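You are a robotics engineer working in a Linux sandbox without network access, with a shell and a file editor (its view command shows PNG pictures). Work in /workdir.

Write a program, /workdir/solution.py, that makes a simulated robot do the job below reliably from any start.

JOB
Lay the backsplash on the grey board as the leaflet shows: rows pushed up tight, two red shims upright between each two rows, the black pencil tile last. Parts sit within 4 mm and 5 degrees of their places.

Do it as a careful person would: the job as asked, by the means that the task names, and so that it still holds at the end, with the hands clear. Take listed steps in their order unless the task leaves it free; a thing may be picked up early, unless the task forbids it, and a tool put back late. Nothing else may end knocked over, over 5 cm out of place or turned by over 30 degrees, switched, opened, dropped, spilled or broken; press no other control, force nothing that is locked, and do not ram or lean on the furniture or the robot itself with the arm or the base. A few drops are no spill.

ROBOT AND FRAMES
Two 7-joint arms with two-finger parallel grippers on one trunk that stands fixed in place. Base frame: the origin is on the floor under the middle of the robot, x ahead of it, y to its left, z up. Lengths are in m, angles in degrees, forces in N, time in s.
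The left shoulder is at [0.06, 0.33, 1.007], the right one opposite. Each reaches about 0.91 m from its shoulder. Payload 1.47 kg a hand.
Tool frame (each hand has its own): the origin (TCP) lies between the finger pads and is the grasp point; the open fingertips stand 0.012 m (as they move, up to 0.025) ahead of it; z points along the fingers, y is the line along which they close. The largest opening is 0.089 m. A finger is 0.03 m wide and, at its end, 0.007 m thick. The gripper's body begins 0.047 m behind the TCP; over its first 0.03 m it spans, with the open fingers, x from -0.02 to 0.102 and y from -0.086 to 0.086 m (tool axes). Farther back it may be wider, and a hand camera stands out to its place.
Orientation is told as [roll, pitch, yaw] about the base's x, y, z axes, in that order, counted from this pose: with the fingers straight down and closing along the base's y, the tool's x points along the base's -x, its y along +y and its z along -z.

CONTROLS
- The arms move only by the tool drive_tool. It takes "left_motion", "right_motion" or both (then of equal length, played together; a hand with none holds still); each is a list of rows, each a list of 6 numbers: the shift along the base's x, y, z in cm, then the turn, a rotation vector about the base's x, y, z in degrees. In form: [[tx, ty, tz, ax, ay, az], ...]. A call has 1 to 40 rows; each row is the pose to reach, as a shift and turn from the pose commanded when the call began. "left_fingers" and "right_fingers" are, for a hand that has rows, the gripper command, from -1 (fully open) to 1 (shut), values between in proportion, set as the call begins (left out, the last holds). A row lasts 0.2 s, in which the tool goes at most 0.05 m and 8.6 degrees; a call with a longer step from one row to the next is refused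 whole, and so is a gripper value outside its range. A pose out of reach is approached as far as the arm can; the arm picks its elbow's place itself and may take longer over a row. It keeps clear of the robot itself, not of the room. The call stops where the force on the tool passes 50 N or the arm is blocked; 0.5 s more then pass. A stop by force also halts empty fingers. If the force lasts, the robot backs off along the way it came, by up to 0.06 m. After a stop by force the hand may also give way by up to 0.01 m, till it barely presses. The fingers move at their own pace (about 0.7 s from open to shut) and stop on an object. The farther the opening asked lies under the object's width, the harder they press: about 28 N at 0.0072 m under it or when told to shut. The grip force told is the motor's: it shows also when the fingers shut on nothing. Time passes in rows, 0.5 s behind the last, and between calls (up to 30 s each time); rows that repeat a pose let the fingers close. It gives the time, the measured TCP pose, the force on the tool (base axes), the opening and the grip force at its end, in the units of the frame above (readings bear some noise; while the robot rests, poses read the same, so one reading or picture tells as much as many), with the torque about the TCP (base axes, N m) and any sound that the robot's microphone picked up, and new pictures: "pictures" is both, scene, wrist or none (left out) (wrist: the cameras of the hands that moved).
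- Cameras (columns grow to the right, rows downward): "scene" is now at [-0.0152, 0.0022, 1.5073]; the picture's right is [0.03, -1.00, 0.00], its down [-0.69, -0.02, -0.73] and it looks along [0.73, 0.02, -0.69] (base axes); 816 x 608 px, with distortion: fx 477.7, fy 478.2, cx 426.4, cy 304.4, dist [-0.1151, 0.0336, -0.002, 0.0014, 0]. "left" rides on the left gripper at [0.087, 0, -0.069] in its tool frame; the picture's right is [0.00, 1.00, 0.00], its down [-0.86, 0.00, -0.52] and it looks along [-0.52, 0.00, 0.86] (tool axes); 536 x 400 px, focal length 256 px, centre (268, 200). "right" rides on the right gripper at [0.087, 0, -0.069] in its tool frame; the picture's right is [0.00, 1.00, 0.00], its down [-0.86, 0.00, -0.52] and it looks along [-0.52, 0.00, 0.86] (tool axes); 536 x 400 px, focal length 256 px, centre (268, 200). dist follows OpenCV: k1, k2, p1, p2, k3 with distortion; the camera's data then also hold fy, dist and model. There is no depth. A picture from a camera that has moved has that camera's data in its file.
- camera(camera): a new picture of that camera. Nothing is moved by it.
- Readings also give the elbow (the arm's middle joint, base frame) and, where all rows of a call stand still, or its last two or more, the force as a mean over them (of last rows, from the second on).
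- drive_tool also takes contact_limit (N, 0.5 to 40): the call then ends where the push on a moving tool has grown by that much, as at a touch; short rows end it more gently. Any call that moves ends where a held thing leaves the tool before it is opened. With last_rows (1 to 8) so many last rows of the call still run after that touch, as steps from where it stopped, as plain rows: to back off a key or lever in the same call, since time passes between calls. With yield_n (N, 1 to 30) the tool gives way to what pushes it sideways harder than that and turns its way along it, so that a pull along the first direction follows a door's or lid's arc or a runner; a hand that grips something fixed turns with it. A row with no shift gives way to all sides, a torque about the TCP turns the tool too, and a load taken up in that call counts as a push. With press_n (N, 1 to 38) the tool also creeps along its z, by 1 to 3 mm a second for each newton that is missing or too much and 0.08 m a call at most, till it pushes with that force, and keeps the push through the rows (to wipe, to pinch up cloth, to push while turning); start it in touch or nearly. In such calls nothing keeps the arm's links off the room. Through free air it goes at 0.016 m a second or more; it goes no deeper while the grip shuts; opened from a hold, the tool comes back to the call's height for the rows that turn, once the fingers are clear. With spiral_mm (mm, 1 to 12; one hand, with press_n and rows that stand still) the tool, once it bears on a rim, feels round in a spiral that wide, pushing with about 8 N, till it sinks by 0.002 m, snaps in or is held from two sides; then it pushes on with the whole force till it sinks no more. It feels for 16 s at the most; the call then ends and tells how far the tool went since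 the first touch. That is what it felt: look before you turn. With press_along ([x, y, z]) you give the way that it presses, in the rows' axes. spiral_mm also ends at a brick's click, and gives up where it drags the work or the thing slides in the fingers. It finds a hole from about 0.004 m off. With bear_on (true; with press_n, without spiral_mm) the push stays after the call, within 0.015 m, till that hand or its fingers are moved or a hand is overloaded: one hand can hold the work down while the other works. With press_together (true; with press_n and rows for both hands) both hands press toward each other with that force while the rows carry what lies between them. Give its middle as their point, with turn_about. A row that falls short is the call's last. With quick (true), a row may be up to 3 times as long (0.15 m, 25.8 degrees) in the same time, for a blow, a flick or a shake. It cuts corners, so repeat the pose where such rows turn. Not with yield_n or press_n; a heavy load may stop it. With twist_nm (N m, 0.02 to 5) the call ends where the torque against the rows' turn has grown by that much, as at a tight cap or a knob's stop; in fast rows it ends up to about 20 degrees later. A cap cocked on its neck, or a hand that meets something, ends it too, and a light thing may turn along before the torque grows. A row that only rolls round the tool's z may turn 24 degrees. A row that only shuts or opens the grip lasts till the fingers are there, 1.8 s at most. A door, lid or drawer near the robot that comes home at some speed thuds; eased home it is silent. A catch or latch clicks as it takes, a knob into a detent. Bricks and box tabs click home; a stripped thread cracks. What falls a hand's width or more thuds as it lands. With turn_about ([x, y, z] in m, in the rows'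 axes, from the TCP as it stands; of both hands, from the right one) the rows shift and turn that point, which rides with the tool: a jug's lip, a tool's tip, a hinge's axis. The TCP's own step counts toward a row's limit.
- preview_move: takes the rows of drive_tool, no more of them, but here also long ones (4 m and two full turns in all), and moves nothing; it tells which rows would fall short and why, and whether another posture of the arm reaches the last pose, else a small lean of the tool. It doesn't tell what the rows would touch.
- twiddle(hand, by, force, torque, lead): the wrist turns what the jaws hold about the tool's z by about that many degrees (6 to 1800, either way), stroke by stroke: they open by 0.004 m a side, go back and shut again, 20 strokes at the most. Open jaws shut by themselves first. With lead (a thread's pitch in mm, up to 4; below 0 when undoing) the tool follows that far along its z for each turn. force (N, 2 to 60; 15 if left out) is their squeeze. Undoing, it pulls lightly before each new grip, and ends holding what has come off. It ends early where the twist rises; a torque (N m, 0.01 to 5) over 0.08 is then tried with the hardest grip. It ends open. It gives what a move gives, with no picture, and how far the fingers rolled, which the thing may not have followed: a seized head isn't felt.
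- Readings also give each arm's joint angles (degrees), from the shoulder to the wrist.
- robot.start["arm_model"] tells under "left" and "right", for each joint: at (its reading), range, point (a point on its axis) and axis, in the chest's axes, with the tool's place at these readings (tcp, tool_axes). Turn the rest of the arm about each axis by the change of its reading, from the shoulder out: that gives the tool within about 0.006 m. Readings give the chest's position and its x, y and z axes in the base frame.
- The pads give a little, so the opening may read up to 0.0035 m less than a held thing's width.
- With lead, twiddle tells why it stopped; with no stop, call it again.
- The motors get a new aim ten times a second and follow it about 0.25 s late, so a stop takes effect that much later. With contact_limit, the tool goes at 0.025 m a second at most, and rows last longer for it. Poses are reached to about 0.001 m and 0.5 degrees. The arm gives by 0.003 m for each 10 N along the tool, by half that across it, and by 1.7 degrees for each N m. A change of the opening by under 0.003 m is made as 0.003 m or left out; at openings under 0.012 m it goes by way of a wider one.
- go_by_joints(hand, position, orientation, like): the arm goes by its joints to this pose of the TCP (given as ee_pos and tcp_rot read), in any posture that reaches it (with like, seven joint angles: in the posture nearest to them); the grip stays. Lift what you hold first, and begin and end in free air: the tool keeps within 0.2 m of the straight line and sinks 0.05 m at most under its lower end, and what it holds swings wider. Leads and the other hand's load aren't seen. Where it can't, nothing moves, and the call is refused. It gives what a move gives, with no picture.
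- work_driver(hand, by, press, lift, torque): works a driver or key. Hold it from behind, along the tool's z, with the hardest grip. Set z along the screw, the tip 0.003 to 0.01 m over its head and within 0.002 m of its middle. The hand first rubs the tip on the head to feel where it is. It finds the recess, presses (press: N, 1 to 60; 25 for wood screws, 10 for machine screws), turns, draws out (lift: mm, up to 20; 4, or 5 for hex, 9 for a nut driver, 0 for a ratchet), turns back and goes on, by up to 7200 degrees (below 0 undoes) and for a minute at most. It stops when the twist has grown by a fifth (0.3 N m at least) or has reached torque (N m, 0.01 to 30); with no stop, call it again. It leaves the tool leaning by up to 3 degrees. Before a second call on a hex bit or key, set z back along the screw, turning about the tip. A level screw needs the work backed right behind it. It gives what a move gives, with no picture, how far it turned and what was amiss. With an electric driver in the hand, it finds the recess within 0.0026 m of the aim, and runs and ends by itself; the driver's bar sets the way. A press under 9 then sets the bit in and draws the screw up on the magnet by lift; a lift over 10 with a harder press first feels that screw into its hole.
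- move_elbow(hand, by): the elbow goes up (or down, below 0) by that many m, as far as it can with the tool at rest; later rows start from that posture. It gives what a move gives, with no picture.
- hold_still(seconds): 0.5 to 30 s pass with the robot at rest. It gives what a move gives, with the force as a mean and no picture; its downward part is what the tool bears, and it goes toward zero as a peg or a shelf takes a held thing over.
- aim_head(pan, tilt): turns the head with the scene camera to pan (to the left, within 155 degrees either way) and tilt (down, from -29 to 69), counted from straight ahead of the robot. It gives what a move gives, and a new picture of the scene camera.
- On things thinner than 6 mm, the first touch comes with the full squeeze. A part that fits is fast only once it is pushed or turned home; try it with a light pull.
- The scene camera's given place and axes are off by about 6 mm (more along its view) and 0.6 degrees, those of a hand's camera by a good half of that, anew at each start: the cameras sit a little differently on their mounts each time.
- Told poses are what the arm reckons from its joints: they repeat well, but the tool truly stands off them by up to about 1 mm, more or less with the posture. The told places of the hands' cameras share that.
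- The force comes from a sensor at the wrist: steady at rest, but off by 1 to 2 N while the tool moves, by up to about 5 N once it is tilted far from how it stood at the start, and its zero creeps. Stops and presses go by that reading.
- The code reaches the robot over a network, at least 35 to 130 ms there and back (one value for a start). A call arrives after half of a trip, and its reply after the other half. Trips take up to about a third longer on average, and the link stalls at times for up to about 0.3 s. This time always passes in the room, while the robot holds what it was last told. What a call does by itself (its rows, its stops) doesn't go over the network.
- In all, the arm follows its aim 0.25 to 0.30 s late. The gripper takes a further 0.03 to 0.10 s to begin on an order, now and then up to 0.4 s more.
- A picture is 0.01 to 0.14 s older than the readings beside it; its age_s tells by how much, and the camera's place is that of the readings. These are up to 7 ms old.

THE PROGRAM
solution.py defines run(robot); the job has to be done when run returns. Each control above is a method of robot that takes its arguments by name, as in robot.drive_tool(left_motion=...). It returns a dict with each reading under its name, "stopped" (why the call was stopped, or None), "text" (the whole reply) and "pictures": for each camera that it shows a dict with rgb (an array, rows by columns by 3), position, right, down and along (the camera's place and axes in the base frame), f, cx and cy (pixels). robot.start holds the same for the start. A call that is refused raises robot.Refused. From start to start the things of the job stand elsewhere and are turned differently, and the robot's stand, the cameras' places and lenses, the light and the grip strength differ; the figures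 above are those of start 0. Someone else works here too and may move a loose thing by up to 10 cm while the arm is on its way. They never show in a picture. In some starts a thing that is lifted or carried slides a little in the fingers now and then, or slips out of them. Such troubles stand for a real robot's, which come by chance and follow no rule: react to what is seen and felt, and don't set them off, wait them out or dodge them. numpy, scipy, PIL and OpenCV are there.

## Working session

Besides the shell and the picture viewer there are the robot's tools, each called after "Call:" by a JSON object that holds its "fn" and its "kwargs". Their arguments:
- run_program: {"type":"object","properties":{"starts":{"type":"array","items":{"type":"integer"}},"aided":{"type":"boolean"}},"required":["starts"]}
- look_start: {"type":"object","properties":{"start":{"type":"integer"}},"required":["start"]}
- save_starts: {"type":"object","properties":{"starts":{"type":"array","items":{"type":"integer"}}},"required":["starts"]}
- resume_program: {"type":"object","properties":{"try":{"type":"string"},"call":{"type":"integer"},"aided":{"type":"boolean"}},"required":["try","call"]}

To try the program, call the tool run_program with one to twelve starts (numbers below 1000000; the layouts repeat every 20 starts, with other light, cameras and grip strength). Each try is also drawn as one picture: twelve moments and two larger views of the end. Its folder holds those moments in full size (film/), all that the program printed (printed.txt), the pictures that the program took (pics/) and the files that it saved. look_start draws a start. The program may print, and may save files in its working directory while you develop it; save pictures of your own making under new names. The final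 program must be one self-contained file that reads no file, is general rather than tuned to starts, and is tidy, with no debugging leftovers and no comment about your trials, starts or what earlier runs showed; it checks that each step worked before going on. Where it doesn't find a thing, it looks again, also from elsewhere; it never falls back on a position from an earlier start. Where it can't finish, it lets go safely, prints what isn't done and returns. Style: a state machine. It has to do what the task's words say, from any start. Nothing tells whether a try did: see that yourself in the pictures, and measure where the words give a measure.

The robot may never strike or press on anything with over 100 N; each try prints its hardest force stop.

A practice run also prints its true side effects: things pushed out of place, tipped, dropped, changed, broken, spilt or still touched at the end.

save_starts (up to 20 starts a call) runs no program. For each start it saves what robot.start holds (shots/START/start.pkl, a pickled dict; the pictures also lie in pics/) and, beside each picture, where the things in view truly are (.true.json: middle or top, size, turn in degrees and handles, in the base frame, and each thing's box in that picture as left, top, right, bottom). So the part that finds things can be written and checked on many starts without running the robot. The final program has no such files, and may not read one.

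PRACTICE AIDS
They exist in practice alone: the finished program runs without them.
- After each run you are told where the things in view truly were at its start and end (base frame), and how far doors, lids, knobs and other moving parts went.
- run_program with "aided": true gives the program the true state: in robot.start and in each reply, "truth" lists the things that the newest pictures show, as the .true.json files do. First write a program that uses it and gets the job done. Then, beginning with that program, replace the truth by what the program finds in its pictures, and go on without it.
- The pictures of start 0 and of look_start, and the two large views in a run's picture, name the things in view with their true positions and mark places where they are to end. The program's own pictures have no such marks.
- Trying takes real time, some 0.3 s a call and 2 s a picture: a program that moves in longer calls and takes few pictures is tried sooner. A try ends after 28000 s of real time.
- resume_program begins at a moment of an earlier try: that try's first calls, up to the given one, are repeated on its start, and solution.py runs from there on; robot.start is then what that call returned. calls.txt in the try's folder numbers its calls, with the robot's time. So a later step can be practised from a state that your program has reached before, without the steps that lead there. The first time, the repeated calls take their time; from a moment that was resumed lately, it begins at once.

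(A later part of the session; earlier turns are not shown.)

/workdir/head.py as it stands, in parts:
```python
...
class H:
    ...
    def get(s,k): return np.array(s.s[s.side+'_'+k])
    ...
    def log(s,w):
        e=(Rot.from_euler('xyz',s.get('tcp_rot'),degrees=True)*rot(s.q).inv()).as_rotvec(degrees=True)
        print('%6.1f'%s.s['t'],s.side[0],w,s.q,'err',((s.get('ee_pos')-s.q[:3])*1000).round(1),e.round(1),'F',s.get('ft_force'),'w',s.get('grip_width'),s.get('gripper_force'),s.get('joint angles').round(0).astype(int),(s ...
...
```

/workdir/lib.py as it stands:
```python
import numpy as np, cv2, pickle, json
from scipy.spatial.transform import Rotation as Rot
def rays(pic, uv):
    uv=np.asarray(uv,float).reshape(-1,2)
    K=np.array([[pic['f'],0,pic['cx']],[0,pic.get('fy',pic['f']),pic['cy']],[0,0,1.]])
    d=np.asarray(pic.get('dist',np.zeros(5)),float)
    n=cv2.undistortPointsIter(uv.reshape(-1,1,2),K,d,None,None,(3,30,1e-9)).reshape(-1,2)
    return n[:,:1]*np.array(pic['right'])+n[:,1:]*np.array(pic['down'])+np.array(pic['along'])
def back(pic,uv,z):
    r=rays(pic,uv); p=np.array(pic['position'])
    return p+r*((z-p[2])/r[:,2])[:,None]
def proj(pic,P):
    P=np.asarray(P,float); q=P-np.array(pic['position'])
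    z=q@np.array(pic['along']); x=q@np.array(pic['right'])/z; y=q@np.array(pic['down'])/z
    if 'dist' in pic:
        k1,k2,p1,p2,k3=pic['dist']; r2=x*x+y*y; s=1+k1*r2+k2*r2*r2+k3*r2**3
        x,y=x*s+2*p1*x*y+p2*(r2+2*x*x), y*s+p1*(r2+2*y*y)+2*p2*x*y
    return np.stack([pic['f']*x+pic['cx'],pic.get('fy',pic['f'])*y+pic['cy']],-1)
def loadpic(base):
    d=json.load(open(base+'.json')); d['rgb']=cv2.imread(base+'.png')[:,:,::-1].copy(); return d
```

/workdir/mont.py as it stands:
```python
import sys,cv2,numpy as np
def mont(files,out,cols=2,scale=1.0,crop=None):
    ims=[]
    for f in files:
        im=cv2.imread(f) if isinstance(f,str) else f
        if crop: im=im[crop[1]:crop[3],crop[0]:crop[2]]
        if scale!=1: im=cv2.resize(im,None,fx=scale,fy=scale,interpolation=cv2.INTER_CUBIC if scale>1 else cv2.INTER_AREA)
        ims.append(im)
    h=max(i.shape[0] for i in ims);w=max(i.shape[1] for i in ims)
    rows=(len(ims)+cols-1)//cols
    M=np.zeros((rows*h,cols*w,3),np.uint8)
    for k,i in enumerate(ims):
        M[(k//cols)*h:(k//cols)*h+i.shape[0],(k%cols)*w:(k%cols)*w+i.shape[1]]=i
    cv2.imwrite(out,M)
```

View /workdir/v/a.png

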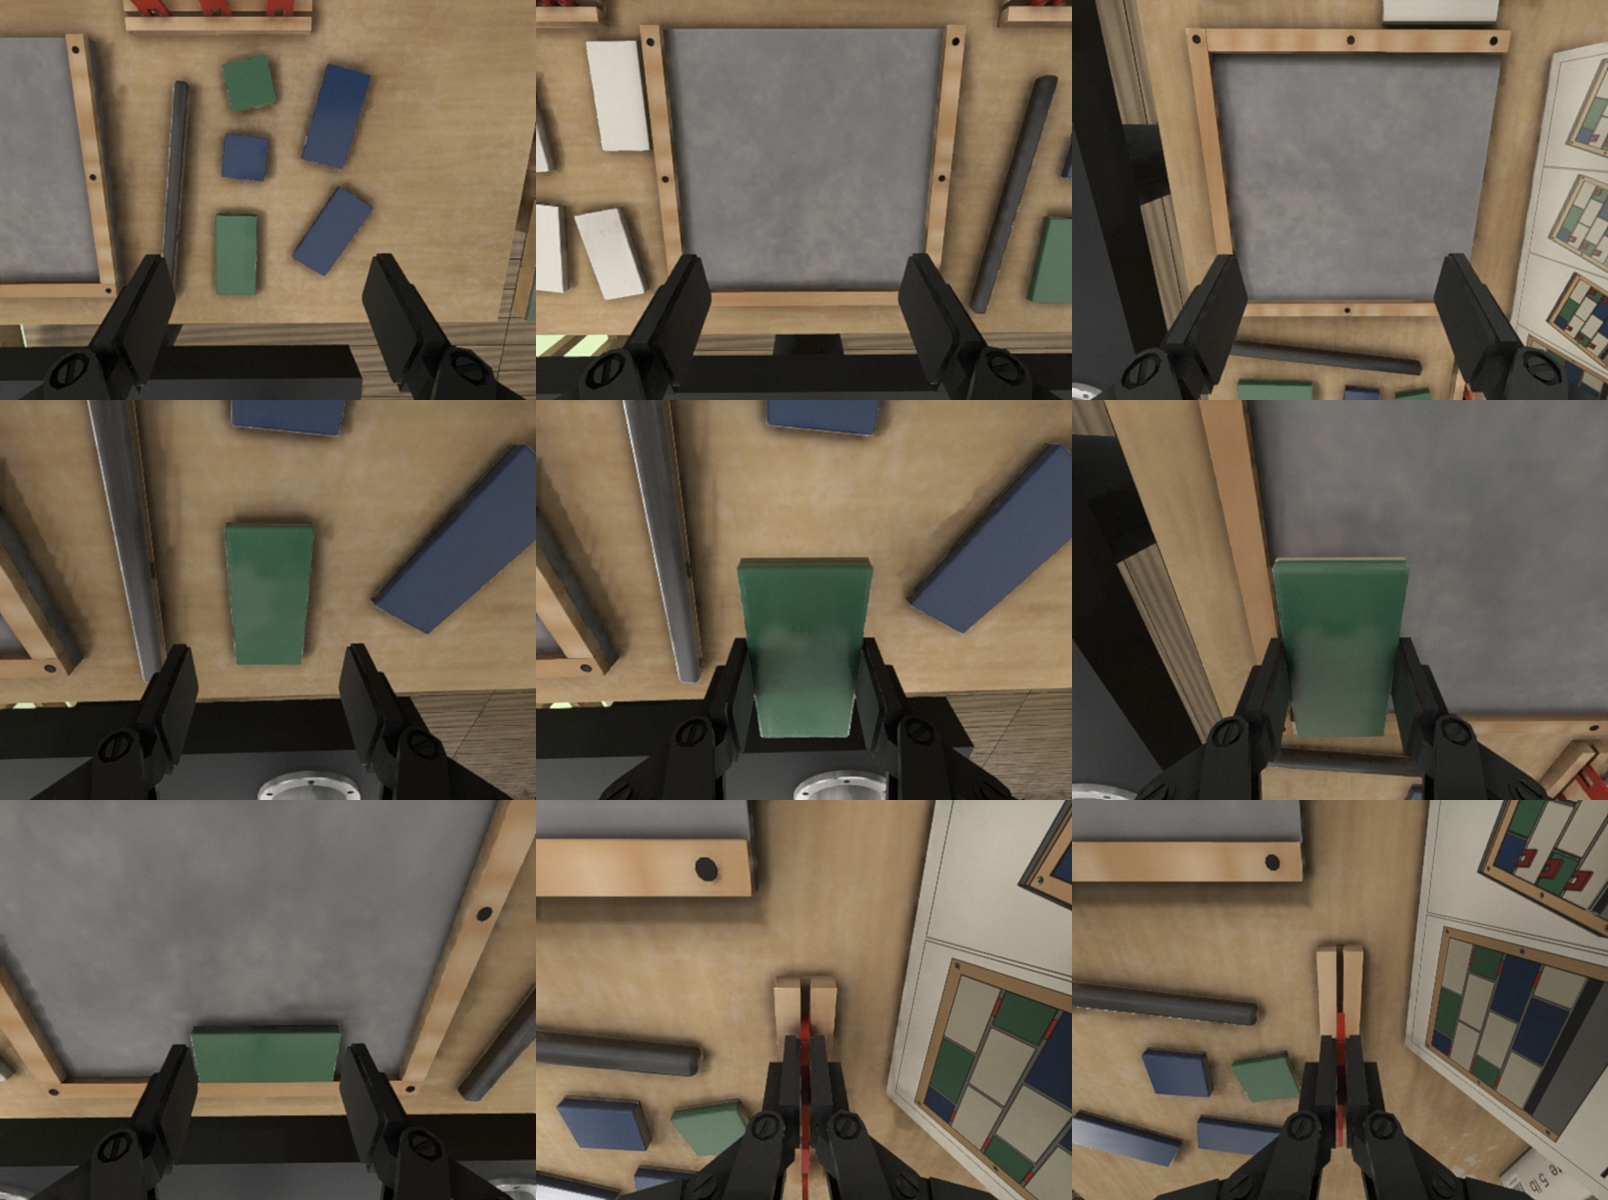

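View /workdir/runs/006_start2/pics/004_scene.png

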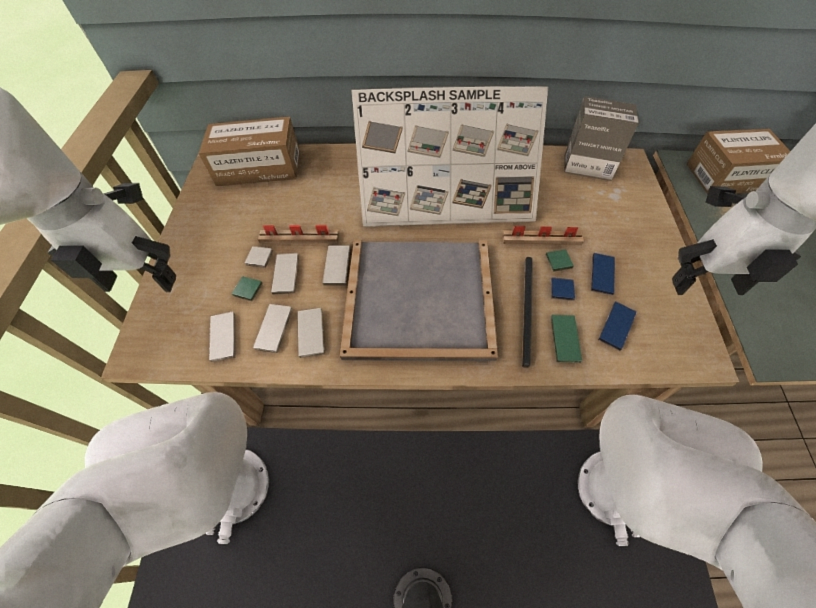

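```bash
mkdir -p /workdir/src && cd /workdir && cat > src/a_model.py <<'EOF'
"""Lay the backsplash sample on the grey board with two arms.

The head camera finds the board and the parts.  Each hand camera is calibrated on the board's screws and then
measures every part before the grip, in the fingers and after the release.  A row is laid a finger's width from
the one before it, two shims go into that gap, and the row is pushed up tight.  The pencil tile comes last.

Lengths are in metres, angles in degrees.  Board coordinates: u runs away from the inner face of the near batten,
v to the left of the board's middle, h upward from the grey face.
"""
from collections import namedtuple
from dataclasses import dataclass, replace

import cv2
import numpy as np
from scipy.optimize import least_squares
from scipy.spatial.transform import Rotation

# ---------------------------------------------------------------------------------------------------- the kit

# size: length, width, height; glaze: the heights between which the sides show the colour; turn: symmetry angle
Kind = namedtuple("Kind", "name colour size glaze turn")
FULL, HALF, GLAZE = (0.105, 0.050, 0.010), (0.050, 0.050, 0.010), (0.005, 0.0095)
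WHITE, GREEN, BLUE = (Kind(c + " tile", c, FULL, GLAZE, 180) for c in ("white", "green", "blue"))
WHITE_HALF, GREEN_HALF, BLUE_HALF = (Kind(c + " half tile", c, HALF, GLAZE, 90) for c in ("white", "green", "blue"))
PENCIL = Kind("pencil tile", "black", (0.269, 0.016, 0.016), (0.003, 0.010), 180)
SHIM = Kind("shim", "red", (0.026, 0.0044, 0.040), (0.0, 0.040), 180)
BOARD = Kind("board", "grey", (0.275, 0.271, 0.011), (0.010, 0.011), 180)
TILES = (WHITE, GREEN, BLUE, WHITE_HALF, GREEN_HALF, BLUE_HALF)

# The leaflet's rows, from the near batten on: each tile with the v of its middle.
ROWS = (((WHITE, 0.0825), (GREEN, -0.0275), (BLUE_HALF, -0.110)),
        ((GREEN_HALF, 0.110), (WHITE, 0.0275), (WHITE, -0.0825)),
        ((BLUE, 0.0825), (WHITE, -0.0275), (GREEN_HALF, -0.110)),
        ((WHITE_HALF, 0.110), (BLUE, 0.0275), (WHITE, -0.0825)))
SHIM_V = 0.110
PITCH = FULL[1] + SHIM.size[1]

BOARD_HEIGHT = 0.751          # nominal; each hand feels for the true height
BATTEN_WIDTH, BATTEN_HEIGHT = 0.018, 0.008
SCREWS = np.array([(u, v, 0.0085) for u in (-0.009, 0.130, 0.2605) for v in (-0.1445, 0.1445)])

UP = np.array([0.0, 0.0, 1.0])


def spin(yaw):
    """Rotation matrix about the vertical."""
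    return Rotation.from_euler("z", yaw, degrees=True).as_matrix()


def wrap(angle, period):
    return (angle + period / 2) % period - period / 2


@dataclass(eq=False)
class Frame:
    """A place and three axes (the columns of a matrix)."""
    origin: np.ndarray
    axes: np.ndarray

    def outward(self, local):
        return np.asarray(local) @ self.axes.T + self.origin

    def inward(self, points):
        return (np.asarray(points) - self.origin) @ self.axes

    @property
    def yaw(self):
        return np.degrees(np.arctan2(self.axes[1, 0], self.axes[0, 0]))


@dataclass(eq=False)
class Part(Frame):
    """A part of the kit, with the origin in its middle; match tells how well a picture bore it out."""
    kind: Kind
    match: float = 0.0

    @property
    def half(self):
        return np.array(self.kind.size) / 2

    def corners(self, margin=0.0):
        signs = np.array([(x, y, z) for x in (-1, 1) for y in (-1, 1) for z in (-1, 1)])
        return self.outward(signs * (self.half + margin))

    def distance(self, points):
        """Distance of points from the part's outline seen from above; negative inside."""
        flat = np.array(points, float)
        flat[..., 2] = self.origin[2]
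        beyond = np.abs(self.inward(flat)[..., :2]) - self.half[:2]
        return np.linalg.norm(np.maximum(beyond, 0), axis=-1) + np.minimum(beyond.max(-1), 0)

EOF
cat > src/b_vision.py <<'EOF'

# ----------------------------------------------------------------------------------------------------- vision

def ramp(values, low, high):
    return np.clip((values - low) / (high - low), 0, 1)


class View:
    """A picture with its camera's pose, corrected for the way the camera sits on its mount."""

    def __init__(self, picture, mount=np.zeros(6), grey=None, hidden=()):
        self.picture = picture
        self.logs = np.log(np.asarray(picture["rgb"], np.float32) + 5)
        self.grey = np.zeros(3, np.float32) if grey is None else grey
        self.signals = {}
        self.remount(mount)
        self.clear = np.zeros(self.logs.shape[:2], np.float32)
        self.clear[2:-2, 2:-2] = 1
        for corners in hidden:
            cv2.fillConvexPoly(self.clear, cv2.convexHull(self.project(corners).round().astype(np.int32)), 0)

    def remount(self, mount):
        told = Frame(np.array(self.picture["position"], float),
                     np.column_stack([self.picture[k] for k in ("right", "down", "along")]))
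        self.camera = Frame(told.outward(mount[:3]), told.axes @ Rotation.from_rotvec(mount[3:]).as_matrix())

    def project(self, points):
        local, lens = self.camera.inward(points), self.picture
        depth = np.maximum(local[..., 2], 0.01)
        x, y = local[..., 0] / depth, local[..., 1] / depth
        if lens.get("dist") is not None:
            k1, k2, p1, p2, k3 = lens["dist"]
            r2 = x * x + y * y
            gain = 1 + r2 * (k1 + r2 * (k2 + r2 * k3))
            x, y = (x * gain + 2 * p1 * x * y + p2 * (r2 + 2 * x * x),
                    y * gain + p1 * (r2 + 2 * y * y) + 2 * p2 * x * y)
        return np.stack([lens["f"] * x + lens["cx"], lens.get("fy", lens["f"]) * y + lens["cy"]], -1)

    @staticmethod
    def read(image, pixels):
        """Values of an image at a two-dimensional array of pixel positions."""
        pixels = pixels.astype(np.float32)
        return cv2.remap(image, pixels[..., 0], pixels[..., 1], cv2.INTER_LINEAR)

    def signal(self, colour):
        """An image that runs from 0 to about 1 with the likeness to a colour; the board serves as grey card."""
        if colour not in self.signals:
            r, g, b = np.moveaxis(self.logs - self.grey, -1, 0)
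            light, cool, green = (r + g + b) / 3, b - r, g - (r + b) / 2
            neutral = np.minimum(ramp(-cool, -0.30, -0.12), ramp(-green, -0.14, -0.07))
            self.signals[colour] = {
                "grey": lambda: ramp(cool, 0.0, 0.4),
                "white": lambda: ramp(b, -0.3, 0.45) * neutral,
                "green": lambda: ramp(green, 0.02, 0.17) * ramp(cool, -0.40, -0.15),
                "blue": lambda: ramp(cool, -0.05, 0.35) * ramp(-green, -0.14, -0.06),
                "black": lambda: ramp(-r, -0.1, 0.6) * ramp(cool, -0.45, -0.2) * neutral,
                "red": lambda: ramp(r - g, 0.25, 0.9),
            }[colour]().astype(np.float32)
        return self.signals[colour]

    def mean_logs(self, points):
        """The median log colour at those of the points that are in sight."""
        pixels = self.project(points.reshape(1, -1, 3))
        return np.median(self.read(self.logs, pixels)[self.read(self.clear, pixels) > 0.99], axis=0)


def lattice(first, second, third=0.0):
    """Points (first[i], second[j], third) as an array of rows and columns."""
    return np.stack(np.broadcast_arrays(np.asarray(first)[:, None], np.asarray(second)[None, :], third), -1)


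def search(view, kind, frame, span_u, span_v, floor, cell=0.002):
    """Parts of a kind that lie flat at the height floor within two spans of a frame, the best match first."""
    length, width, height = kind.size
    border = int(np.hypot(length, width) / 2 / cell) + 8
    us, vs = (np.arange(low - border * cell, high + border * cell, cell) for low, high in (span_u, span_v))
    points = frame.outward(lattice(us, vs))
    points[..., 2] = floor + np.mean(kind.glaze)
    pixels = view.project(points)
    plan, seen = view.read(view.signal(kind.colour), pixels), view.read(view.clear, pixels) > 0.99
    core = cv2.blur(plan * seen, (int(0.6 * width / cell) | 1,) * 2) > 0.4
    core[:border] = core[-border:] = core[:, :border] = core[:, -border:] = False
    middles = np.argwhere(core)
    if not len(middles):
        return []
    inside, outside = (cv2.blur(np.where(seen, plan, fill).astype(np.float32), (2, 2)).ravel() for fill in (0.2, 0.6))
    along, across = np.linspace(-1, 1, 12) * (length / 2 - 0.005), np.linspace(-1, 1, 6) * (width / 2 - 0.005)
    strips = [lattice(along, [sign * (width / 2 + 0.0055)]) for sign in (-1, 1)]
    strips += [lattice([sign * (length / 2 + 0.0055)], across) for sign in (-1, 1)]
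    index = middles @ (len(vs), 1)
    yaws = np.arange(-kind.turn / 2, kind.turn / 2, np.degrees(0.004 / length))

    def mean(image, offsets, yaw):
        steps = np.ceil(offsets.reshape(-1, 3) @ spin(yaw)[:2].T / cell).astype(int) @ (len(vs), 1)
        return image[index[:, None] + steps].mean(1)

    scores = []
    for yaw in yaws:
        around = np.array([mean(outside, strip, yaw) for strip in strips])
        scores.append(mean(inside, lattice(along, across), yaw) - (around.max(0) + around.mean(0)) / 2)
    best, turns = np.max(scores, 0), yaws[np.argmax(scores, 0)]
    found = []
    while best.max() > 0.25:
        k = best.argmax()
        origin = np.append(points[tuple(middles[k])][:2], floor + height / 2)
        found.append(Part(origin, spin(frame.yaw + turns[k]), kind, best[k]))
        best[found[-1].distance(points[middles[:, 0], middles[:, 1]]) < 0.4 * width] = 0
    return found


def outline(view, part, above):
    """Points (in the part's axes) on the edges that bound the part's colour in a view, with the edges' ways."""
    low = np.append(-part.half[:2], part.kind.glaze[0] - part.half[2])
    high = np.append(part.half[:2], part.kind.glaze[1] - part.half[2])
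    eye = part.inward(view.camera.origin)
    facing = np.array([eye < low, eye > high])
    points, ways = [], []
    for way, (a, b) in enumerate(((1, 2), (0, 2), (0, 1))):
        length = high[way] - low[way]
        for i, j in ((0, 0), (0, 1), (1, 0), (1, 1)):
            if facing[i, a] != facing[j, b] and length > 0.012:
                edge = np.zeros((int(np.clip(length / 0.002, 8, 30)), 3))
                edge[:, way] = np.linspace(low[way] + 0.003, high[way] - 0.003, len(edge))
                edge[:, a], edge[:, b] = (low, high)[i][a], (low, high)[j][b]
                points.append(edge)
                ways.append(np.tile(np.eye(3)[way], (len(edge), 1)))
    points, ways = np.concatenate(points), np.concatenate(ways)
    keep = part.outward(points)[:, 2] > above
    return points[keep], ways[keep]


def edges(view, part, reach, above):
    """Where the colour ends across the part's outline, up to reach away: (points, pixels, normals, strengths)."""
    points, ways = outline(view, part, above)
    pixels = view.project(part.outward(points))
    tangents = view.project(part.outward(points + 0.001 * ways)) - pixels
    normals = tangents[:, ::-1] * (1, -1) / (np.linalg.norm(tangents, axis=1, keepdims=True) + 1e-9)
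    normals *= np.sign(((pixels - view.project(part.origin)) * normals).sum(1, keepdims=True))
    span = max(2.5, reach * view.picture["f"] / np.linalg.norm(part.origin - view.camera.origin))
    offsets = np.arange(-np.ceil(span) - 2, np.ceil(span) + 2.1, 0.5)
    if not len(points):
        return points, pixels, normals, np.zeros(0)
    lines = pixels[:, None] + offsets[:, None] * normals[:, None]
    image, tangents = view.signal(part.kind.colour), normals[:, None, ::-1] * (1, -1)
    profiles = np.mean([view.read(image, lines + shift * tangents) for shift in (-1, 0, 1)], 0)
    seen = view.read(view.clear, lines) > 0.99
    drops = (profiles[:, :-6] - profiles[:, 6:] + profiles[:, 2:-4] - profiles[:, 4:-2]) * (seen[:, :-6] & seen[:, 6:])
    offsets, rows = offsets[3:-3], np.arange(len(points))
    peak = np.clip((drops * (1 - 0.3 * (offsets / span) ** 2)).argmax(1), 1, len(offsets) - 2)
    before, top, after = (drops[rows, peak + k] for k in (-1, 0, 1))
    shift = offsets[peak] + 0.25 * np.clip((after - before) / np.maximum(2 * top - before - after, 1e-6), -2, 2)
    keep = seen[:, seen.shape[1] // 2 - 4:seen.shape[1] // 2 + 5].all(1)
    return points[keep], (pixels + shift[:, None] * normals)[keep], normals[keep], top[keep]


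FLAT = (0.01, 0.01, 0, 0, 0, 10)          # how far a part may be off along and about its axes
ANY_WAY = (0.01, 0.01, 0.01, 10, 10, 10)


def refine(views, part, freedom=FLAT, reach=0.008, above=-np.inf):
    """Fit a part's outline to the pictures; its match is the share of the outline that they bear out."""
    scale = np.array(freedom, float)

    def moved(steps):
        change = steps * scale
        return replace(part, origin=part.outward(change[:3]),
                       axes=part.axes @ Rotation.from_rotvec(change[3:], degrees=True).as_matrix())

    def misses(steps, found):
        trial = moved(steps)
        return np.concatenate([((view.project(trial.outward(points)) - pixels) * normals).sum(1)
                               for view, (points, pixels, normals, _) in zip(views, found)])

    steps = np.zeros(6)
    for span, softness in ((reach, 3.0), (reach * 0.6, 1.5), (reach * 0.3, 0.7), (0.001, 0.5)):
        found = [edges(view, moved(steps), span, above) for view in views]
        strong = np.concatenate([strengths for *_, strengths in found]) > 0.2
        if strong.sum() < 8:
            return replace(part, match=0.0)
        steps = least_squares(lambda s: np.append(misses(s, found)[strong], s * softness), steps,
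                              loss="cauchy", f_scale=softness, max_nfev=15).x
    return replace(moved(steps), match=np.mean(strong & (np.abs(misses(steps, found)) < 1.5)))


def find_screw(view, guess, radius):
    """The pixel of a dark screw head on a batten within radius of a guess, or None."""
    cell, rim = 0.0004, 18
    steps = np.arange(-int(radius / cell) - rim, int(radius / cell) + rim + 1) * cell
    points = guess + lattice(steps, steps)
    pixels = view.project(points)
    red = view.read(np.exp(view.logs[..., 0]), pixels)
    offsets = lattice(*[np.arange(-rim, rim + 1) * cell] * 2)
    distance = np.linalg.norm(offsets, axis=-1)
    ring, disc = ((distance > 0.0052) & (distance < 0.007)).astype(np.uint8), (distance < 0.0018).astype(np.uint8)
    around = cv2.erode(red * (view.read(view.clear, pixels) > 0.99), ring)
    score = ((around - cv2.dilate(red, disc)) / (around + 10))[rim:-rim, rim:-rim]
    i, j = np.unravel_index(score.argmax(), score.shape)
    if score[i, j] < 0.2:
        return None
    patch = red[i:i + 2 * rim + 1, j:j + 2 * rim + 1]
    bright, dark = np.median(patch[ring > 0]), patch[disc > 0].mean()
    weights = ramp((bright - patch) / (bright - dark), 0.25, 0.75) * (distance < 0.0062)
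    return view.project(points[i + rim, j + rim] + np.tensordot(weights, offsets, 2) / weights.sum())

EOF
cat > t_det.py <<'EOF'
import sys,json,pickle,time
exec(open('src/a_model.py').read()+open('src/b_vision.py').read())
from lib import loadpic
from mont import mont
np.set_printoptions(precision=4,suppress=True,linewidth=170)
WORLD=Frame(np.zeros(3),np.eye(3))
outs=[]
for st in map(int,sys.argv[1:]):
    pic=loadpic(f'shots/{st}/pics/000_scene'); T=json.load(open(f'shots/{st}/pics/000_scene.true.json'))['things']
    t0=time.time()
    v=View(pic); v.grey=v.mean_logs(lattice(np.arange(0.35,0.75,0.01),np.arange(-0.45,0.45,0.01),0.745))
    bs=search(v,BOARD,WORLD,(0.35,0.75),(-0.3,0.3),0.74,cell=0.004)
    print(st,'board',[(b.origin,round(b.yaw,1),round(b.match,2)) for b in bs],round(time.time()-t0,2))
    b=bs[0]; yaw=wrap(b.yaw,90); B=Frame(b.origin+spin(yaw)@[-0.1375,0,0.0055],spin(yaw))
    print('   screws',[None if (s:=find_screw(v,B.outward(g),0.012)) is None else (s-v.project(B.outward(g))).round(1).tolist() for g in SCREWS])
    v=View(pic,grey=v.mean_logs(B.outward(lattice(np.linspace(0.03,0.25,12),np.linspace(-0.11,0.11,12)))))
    im=cv2.resize(pic['rgb'][...,::-1],None,fx=2,fy=2,interpolation=cv2.INTER_CUBIC)
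    c=[p for k in TILES+(PENCIL,) for p in search(v,k,B,(-0.06,0.36),(-0.58,0.58),0.74)]
    c.sort(key=lambda p:-p.match); keep=[]
    for p in c:
        if all(q.distance(p.origin)>0.005 and p.distance(q.origin)>0.005 for q in keep): keep.append(p)
    for p in keep:
        r=refine([v],p,reach=0.005)
        t=min(T,key=lambda t:np.linalg.norm(np.array(t['centre'])-r.origin))
        d=(r.origin-t['centre'])*1000
        print('   %-16s %.2f %.2f'%(p.kind.name,p.match,r.match),B.inward(r.origin)[:2].round(3),'%.0f'%r.yaw,(t['name'],d[:2].round(1),round(wrap(r.yaw-t['yaw'],p.kind.turn),1)) if np.linalg.norm(d)<30 else '---')
        cv2.polylines(im,[(v.project(r.corners()[[1,3,7,5]])*2+.5).round().astype(np.int32)],True,(0,0,255),1)
    print('   time',round(time.time()-t0,1))
    outs.append(im[500:1100,200:1600])
mont(outs[:6],'v/a.png',2,0.7)
EOF
python3 t_det.py 0 1 2 3
```

```text
0 board [(array([ 0.606 , -0.04  ,  0.7455]), np.float64(0.0), np.float32(0.51))] 0.25
   screws [[2.2, 1.7], [0.2, 3.3], [1.4, 1.1], [-0.2, 2.6], [0.7, 0.8], [-0.5, 2.3]]
   blue half tile   1.00 1.00 [ 0.146 -0.33 ] -3 ('blue half tile', array([-1.2, -5.2]), np.float64(-1.2))
   blue tile        1.00 1.00 [ 0.16  -0.422] 2 ('blue tile', array([-0.7, -5.4]), np.float64(0.6))
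   blue tile        1.00 1.00 [ 0.021 -0.42 ] 11 ('blue tile', array([-0.9, -6.3]), np.float64(1.0))
   green half tile  0.96 1.00 [0.115 0.386] 3 ('green half tile', array([-11.3,   0. ]), np.float64(1.1))
   pencil tile      0.93 0.96 [ 0.144 -0.184] 8 ---
   white tile       0.91 0.93 [-0.001  0.424] 14 ('white tile', array([-9.9,  0.4]), np.float64(0.6))
   green tile       0.91 1.00 [ 0.031 -0.31 ] -2 ('green tile', array([-2.5, -5.9]), np.float64(0.9))
   green half tile  0.86 1.00 [ 0.229 -0.266] -29 ('green half tile', array([-1.4, -3.2]), np.float64(0.9))
   white tile       0.85 1.00 [-0.006  0.341] 7 ('white tile', array([-9.5,  0.4]), np.float64(0.3))
   white tile       0.80 1.00 [0.001 0.203] -3 ('white tile', array([-7.5, -0.7]), np.float64(0.7))
   white tile       0.72 0.76 [0.186 0.295] 9 ('white tile', array([-7.2,  1.1]), np.float64(-0.1))
   white tile       0.64 0.93 [0.158 0.182] 3 ('white tile', array([-5.8,  0.4]), np.float64(0.1))
   white half tile  0.61 0.62 [0.195 0.381] -3 ('white half tile', array([-8.7, -0.6]), np.float64(-0.9))
   pencil tile      0.57 0.51 [0.139 0.127] 0 ---
   pencil tile      0.53 0.47 [0.27  0.405] 44 ---
   pencil tile      0.52 0.32 [0.304 0.351] 16 ('tile shim', array([ 7.2, -1.2]), np.float64(-73.8))
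   pencil tile      0.41 0.42 [-0.017  0.015] -90 ---
   pencil tile      0.39 0.46 [0.331 0.225] 9 ---
   pencil tile      0.34 0.26 [0.303 0.193] -12 ---
   pencil tile      0.34 0.58 [ 0.141 -0.131] 0 ---
   time 2.5
1 board [(array([0.47  , 0.112 , 0.7455]), np.float64(-90.0), np.float32(0.68))] 0.32
   screws [[1.1, 1.4], [1.3, 1.1], [1.1, 1.1], [1.0, 0.8], [1.0, 0.8], [0.9, 0.5]]
   blue half tile   1.00 0.96 [ 0.094 -0.316] -2 ('blue half tile', array([ 9.7, -0.1]), np.float64(-3.7))
   blue tile        1.00 0.97 [ 0.01  -0.402] 10 ('blue tile', array([10.9,  1.6]), np.float64(-1.5))
   blue tile        1.00 1.00 [ 0.194 -0.4  ] 11 ('blue tile', array([10.9,  0.5]), np.float64(-0.4))
   green tile       0.95 1.00 [-0.002 -0.293] -0 ('green tile', array([9.8, 0.5]), np.float64(-0.2))
   pencil tile      0.92 1.00 [ 0.115 -0.206] -3 ---
   white tile       0.87 1.00 [0.019 0.217] -8 ('white tile', array([11.6,  0.1]), np.float64(0.2))
   green half tile  0.85 1.00 [ 0.189 -0.315] -21 ('green half tile', array([ 9.2, -0.2]), np.float64(0.2))
   white tile       0.79 0.99 [0.164 0.302] -2 ('white tile', array([13.1,  1.3]), np.float64(0.1))
   white tile       0.79 1.00 [0.176 0.209] 14 ('white tile', array([12.1, -0.1]), np.float64(0.5))
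   pencil tile      0.54 0.64 [0.141 0.125] 0 ---
   pencil tile      0.32 0.63 [ 0.139 -0.13 ] -0 ---
   white tile       0.30 0.58 [0.001 0.299] 7 ('white tile', array([10.7,  0.5]), np.float64(1.0))
   pencil tile      0.30 0.18 [ 0.358 -0.26 ] 4 ---
   pencil tile      0.29 0.36 [ 0.359 -0.297] -28 ---
   pencil tile      0.26 0.30 [ 0.361 -0.235] -12 ---
   pencil tile      0.26 0.39 [ 0.346 -0.128] 1 ---
   time 2.7
2 board [(array([0.466 , 0.016 , 0.7455]), np.float64(-0.8), np.float32(0.53))] 0.24
   screws [[1.1, 0.9], [0.9, 2.0], [0.3, 0.6], [0.1, 1.4], [-0.3, 0.3], [-0.8, 0.7]]
   blue tile        1.00 0.98 [ 0.06  -0.418] -33 ('blue tile', array([3.8, 7.2]), np.float64(-1.3))
   blue half tile   1.00 0.99 [ 0.151 -0.314] -11 ('blue half tile', array([4.5, 6.3]), np.float64(-4.2))
   blue tile        0.99 0.99 [ 0.195 -0.414] -16 ('blue tile', array([3.1, 7.1]), np.float64(-1.6))
   white tile       0.94 1.00 [0.024 0.409] 14 ('white tile', array([9.3, 8.3]), np.float64(0.1))
   green tile       0.94 1.00 [ 0.03  -0.301] -2 ('green tile', array([3.8, 6.5]), np.float64(-0.4))
   green half tile  0.91 1.00 [0.143 0.383] -16 ('green half tile', array([8.8, 8. ]), np.float64(-0.1))
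   white tile       0.91 1.00 [0.046 0.303] -7 ('white tile', array([8.6, 7.5]), np.float64(0.9))
   green half tile  0.90 1.00 [ 0.23  -0.319] 12 ('green half tile', array([4.1, 5.6]), np.float64(0.1))
   white tile       0.87 1.00 [0.186 0.304] 4 ('white tile', array([10.1,  7.6]), np.float64(0.4))
   pencil tile      0.85 1.00 [ 0.099 -0.23 ] -8 ---
   white tile       0.81 1.00 [0.037 0.221] 10 ('white tile', array([8.1, 6.7]), np.float64(0.1))
   white tile       0.79 1.00 [0.212 0.19 ] -0 ('white tile', array([10.6,  6.6]), np.float64(-0.0))
   white half tile  0.79 1.00 [0.234 0.378] -4 ('white half tile', array([12.5,  9. ]), np.float64(3.8))
   pencil tile      0.62 0.62 [0.139 0.127] -0 ---
   pencil tile      0.41 0.33 [ 0.352 -0.345] -43 ---
   pencil tile      0.35 0.61 [ 0.141 -0.128] -0 ---
   pencil tile      0.33 0.28 [-0.021 -0.016] 86 ---
   pencil tile      0.31 0.24 [0.352 0.341] 23 ---
   white half tile  0.31 0.54 [0.352 0.119] 5 ---
   pencil tile      0.28 0.24 [ 0.333 -0.316] -19 ---
   white half tile  0.28 0.34 [ 0.358 -0.243] -42 ---
   white tile       0.27 0.48 [0.348 0.005] 77 ---
   time 2.0
3 board [(array([ 0.57  , -0.092 ,  0.7455]), np.float64(0.0), np.float32(0.68))] 0.35
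   screws [[0.8, 1.9], [-0.1, 2.8], [0.7, 1.3], [-0.2, 2.1], [0.4, 0.5], [-0.5, 1.4]]
   blue tile        1.00 1.00 [ 0.015 -0.396] 7 ('blue tile', array([ 9.6, -4.5]), np.float64(0.1))
   blue tile        0.99 1.00 [ 0.152 -0.43 ] -4 ('blue tile', array([10.8, -5.4]), np.float64(0.3))
   blue half tile   0.99 1.00 [ 0.14  -0.328] -21 ('blue half tile', array([ 9.5, -5. ]), np.float64(-2.4))
   green half tile  0.92 1.00 [0.124 0.425] -19 ('green half tile', array([ 4.5, -2. ]), np.float64(0.2))
   pencil tile      0.91 0.99 [ 0.094 -0.209] -5 ---
   white tile       0.87 1.00 [0.007 0.406] 16 ('white tile', array([ 5.8, -0.6]), np.float64(0.1))
   green tile       0.84 1.00 [ 0.031 -0.307] -2 ('green tile', array([ 8.5, -4.1]), np.float64(-0.1))
   green half tile  0.84 1.00 [ 0.214 -0.327] -2 ('green half tile', array([11.7, -4.3]), np.float64(-0.3))
   white tile       0.78 1.00 [0.012 0.22 ] 6 ('white tile', array([ 5.9, -0.6]), np.float64(-0.1))
   white tile       0.77 1.00 [0.004 0.307] -2 ('white tile', array([ 5.7, -1.2]), np.float64(0.5))
   white tile       0.75 0.91 [0.157 0.302] 14 ('white tile', array([7.1, 0. ]), np.float64(-0.4))
   white tile       0.73 1.00 [0.147 0.189] 8 ('white tile', array([8.3, 0.4]), np.float64(-0.1))
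   white half tile  0.73 1.00 [0.206 0.383] 1 ('white half tile', array([5.9, 0.5]), np.float64(-2.9))
   pencil tile      0.54 0.34 [0.295 0.286] 7 ('tile shim', array([12.9, -6.4]), np.float64(-83.0))
   pencil tile      0.50 0.47 [0.261 0.32 ] 43 ---
   pencil tile      0.47 0.78 [0.138 0.128] -0 ---
   pencil tile      0.40 0.55 [0.26  0.168] 5 ---
   pencil tile      0.38 0.33 [ 0.33  -0.462] -43 ---
   pencil tile      0.38 0.54 [ 0.305 -0.255] -20 ---
   pencil tile      0.33 0.42 [ 0.388 -0.463] -26 ---
   pencil tile      0.32 0.33 [-0.025  0.017] -86 ---
   pencil tile      0.31 0.62 [ 0.139 -0.129] 0 ---
   white half tile  0.25 0.54 [0.304 0.321] 6 ---
   time 2.2
```

View /workdir/v/a.png

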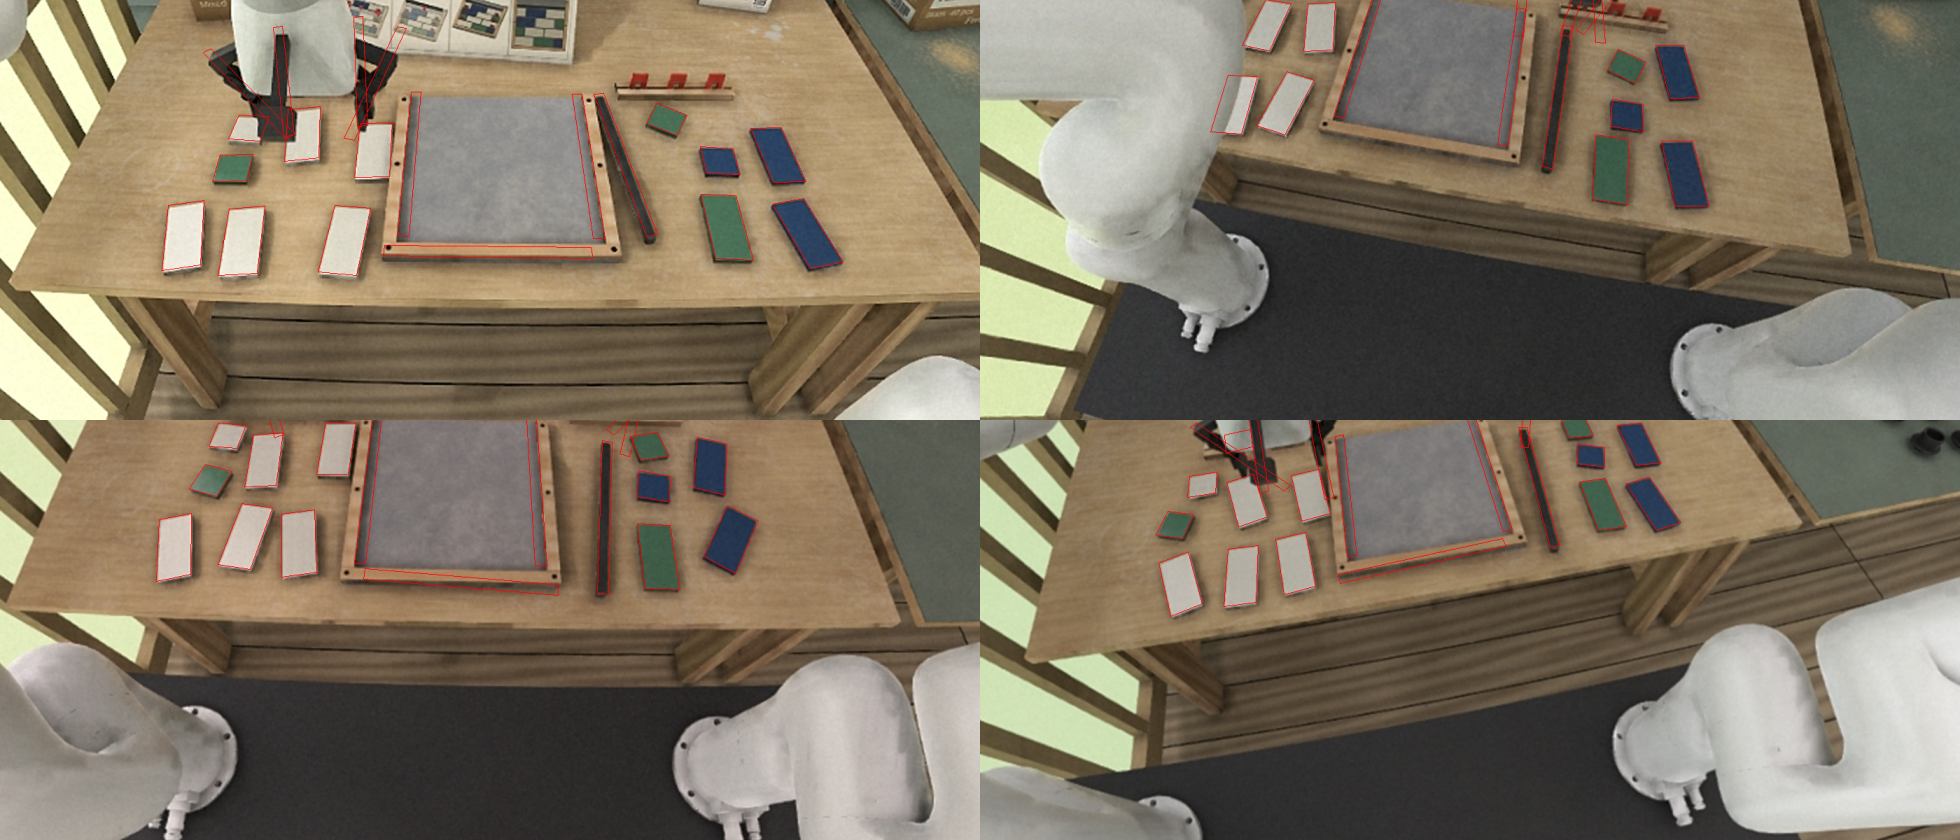

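```bash
cd /workdir && python3 t_det.py $(seq 4 19) > /tmp/det.txt; grep -E "^[0-9]+ board" /tmp/det.txt | cut -c1-200; grep -c None /tmp/det.txt; echo; grep -E "pencil tile +(0\.[6-9]|1\.0)" /tmp/det.txt; echo; grep -v pencil /tmp/det.txt | grep -E "tile +0\.[2-6]" | cut -c1-130
```

```text
4 board [(array([ 0.482 , -0.096 ,  0.7455]), np.float64(0.8), np.float32(0.69))] 0.3
5 board [(array([ 0.606 , -0.032 ,  0.7455]), np.float64(-89.2), np.float32(0.45))] 0.23
6 board [(array([ 0.602 , -0.036 ,  0.7455]), np.float64(-88.3), np.float32(0.47))] 0.22
7 board [(array([0.578 , 0.008 , 0.7455]), np.float64(0.8), np.float32(0.57))] 0.25
8 board [(array([0.458 , 0.048 , 0.7455]), np.float64(-90.0), np.float32(0.64)), (array([ 0.418 , -0.3   ,  0.7455]), np.float64(-15.8), np.float32(0.32))] 0.3
9 board [(array([0.45  , 0.012 , 0.7455]), np.float64(-90.0), np.float32(0.58))] 0.27
10 board [(array([0.566 , 0.068 , 0.7455]), np.float64(0.0), np.float32(0.6))] 0.31
11 board [(array([0.57  , 0.112 , 0.7455]), np.float64(0.0), np.float32(0.63))] 0.32
12 board [(array([0.554 , 0.064 , 0.7455]), np.float64(0.0), np.float32(0.57))] 0.24
13 board [(array([0.562 , 0.012 , 0.7455]), np.float64(0.8), np.float32(0.63))] 0.25
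14 board [(array([ 0.522 , -0.096 ,  0.7455]), np.float64(-0.8), np.float32(0.75))] 0.36
15 board [(array([0.506 , 0.008 , 0.7455]), np.float64(0.0), np.float32(0.58))] 0.23
16 board [(array([0.474 , 0.116 , 0.7455]), np.float64(0.0), np.float32(0.73)), (array([ 0.438 , -0.256 ,  0.7455]), np.float64(8.3), np.float32(0.27))] 0.34
17 board [(array([ 0.478 , -0.076 ,  0.7455]), np.float64(0.0), np.float32(0.68))] 0.28
18 board [(array([0.458 , 0.064 , 0.7455]), np.float64(0.0), np.float32(0.72)), (array([ 0.422 , -0.28  ,  0.7455]), np.float64(-4.2), np.float32(0.32))] 0.27
19 board [(array([ 0.614 , -0.04  ,  0.7455]), np.float64(89.2), np.float32(0.53))] 0.2
3

   pencil tile      0.70 0.87 [ 0.086 -0.186] -10 ---
   pencil tile      0.88 0.78 [ 0.097 -0.179] 6 ---
   pencil tile      0.68 0.68 [ 0.071 -0.216] -7 ---
   pencil tile      0.76 1.00 [ 0.184 -0.179] -3 ---
   pencil tile      0.93 0.96 [ 0.103 -0.218] -14 ---
   pencil tile      0.94 0.93 [ 0.117 -0.213] 0 ---
   pencil tile      0.66 0.53 [0.142 0.126] -0 ---
   pencil tile      0.62 0.74 [ 0.082 -0.217] -9 ---
   pencil tile      0.60 0.51 [0.138 0.128] 1 ---
   pencil tile      0.86 0.88 [ 0.123 -0.172] -2 ---
   pencil tile      0.90 0.88 [ 0.14  -0.191] 12 ---
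   pencil tile      0.86 0.96 [ 0.08  -0.241] -3 ---
   pencil tile      0.74 1.00 [ 0.077 -0.177] 1 ---
   pencil tile      0.96 0.86 [ 0.086 -0.189] -3 ---
   pencil tile      0.82 1.00 [ 0.121 -0.19 ] 7 ---
   pencil tile      0.79 0.92 [ 0.105 -0.17 ] -0 ---
   pencil tile      0.60 0.68 [0.137 0.129] -1 ---
   pencil tile      0.93 1.00 [ 0.101 -0.217] -4 ---
   pencil tile      0.82 0.97 [ 0.113 -0.201] 2 ---

   white half tile  0.68 0.94 [0.213 0.38 ] -3 ('white half tile', array([-12.4,  -5.4]), np.float64(4.5))
   white tile       0.62 0.65 [0.155 0.283] 11 ('white tile', array([-10.3,  -4.1]), np.float64(-1.1))
   green half tile  0.48 0.50 [ 0.208 -0.301] 31 ('green half tile', array([-11.3,   1.7]), np.float64(-1.3))
   green half tile  0.68 1.00 [0.139 0.42 ] -17 ('green half tile', array([-9.2, -1.4]), np.float64(-0.1))
   white half tile  0.27 0.36 [0.343 0.201] -28 ---
   white tile       0.26 0.46 [0.355 0.125] 81 ---
   white tile       0.27 0.45 [ 0.336 -0.292] -1 ---
   white tile       0.30 0.83 [0.348 0.126] 103 ---
   white half tile  0.67 0.82 [0.237 0.416] 1 ('white half tile', array([-2.5, -0.4]), np.float64(0.6))
   white half tile  0.30 0.40 [0.346 0.42 ] -59 ---
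   white half tile  0.68 1.00 [0.233 0.413] 26 ('white half tile', array([-2.9,  7. ]), np.float64(-0.3))
   blue half tile   0.53 0.53 [ 0.116 -0.323] -7 ('blue half tile', array([ 0.6, -8.6]), np.float64(-1.6))
   green half tile  0.57 1.00 [0.138 0.425] -13 ('green half tile', array([12.8, 13.4]), np.float64(-0.4))
   white tile       0.68 0.99 [0.176 0.187] 9 ('white tile', array([-0.5,  5. ]), np.float64(0.9))
   white tile       0.27 0.35 [0.354 0.191] 86 ---
   white half tile  0.69 1.00 [0.215 0.431] -0 ('white half tile', array([12.7,  9.3]), np.float64(-0.3))
   blue half tile   0.66 0.51 [ 0.202 -0.385] 11 ('blue tile', array([12.1, -2.5]), np.float64(-1.0))
   white tile       0.65 0.82 [0.142 0.187] -4 ('white tile', array([8.4, 4. ]), np.float64(0.2))
   green half tile  0.62 0.56 [ 0.211 -0.287] -28 ('green half tile', array([-13. ,  -4.5]), np.float64(41.5))
   white half tile  0.59 0.71 [0.126 0.299] -4 ('white tile', array([-18.2,   7.4]), np.float64(0.2))
```

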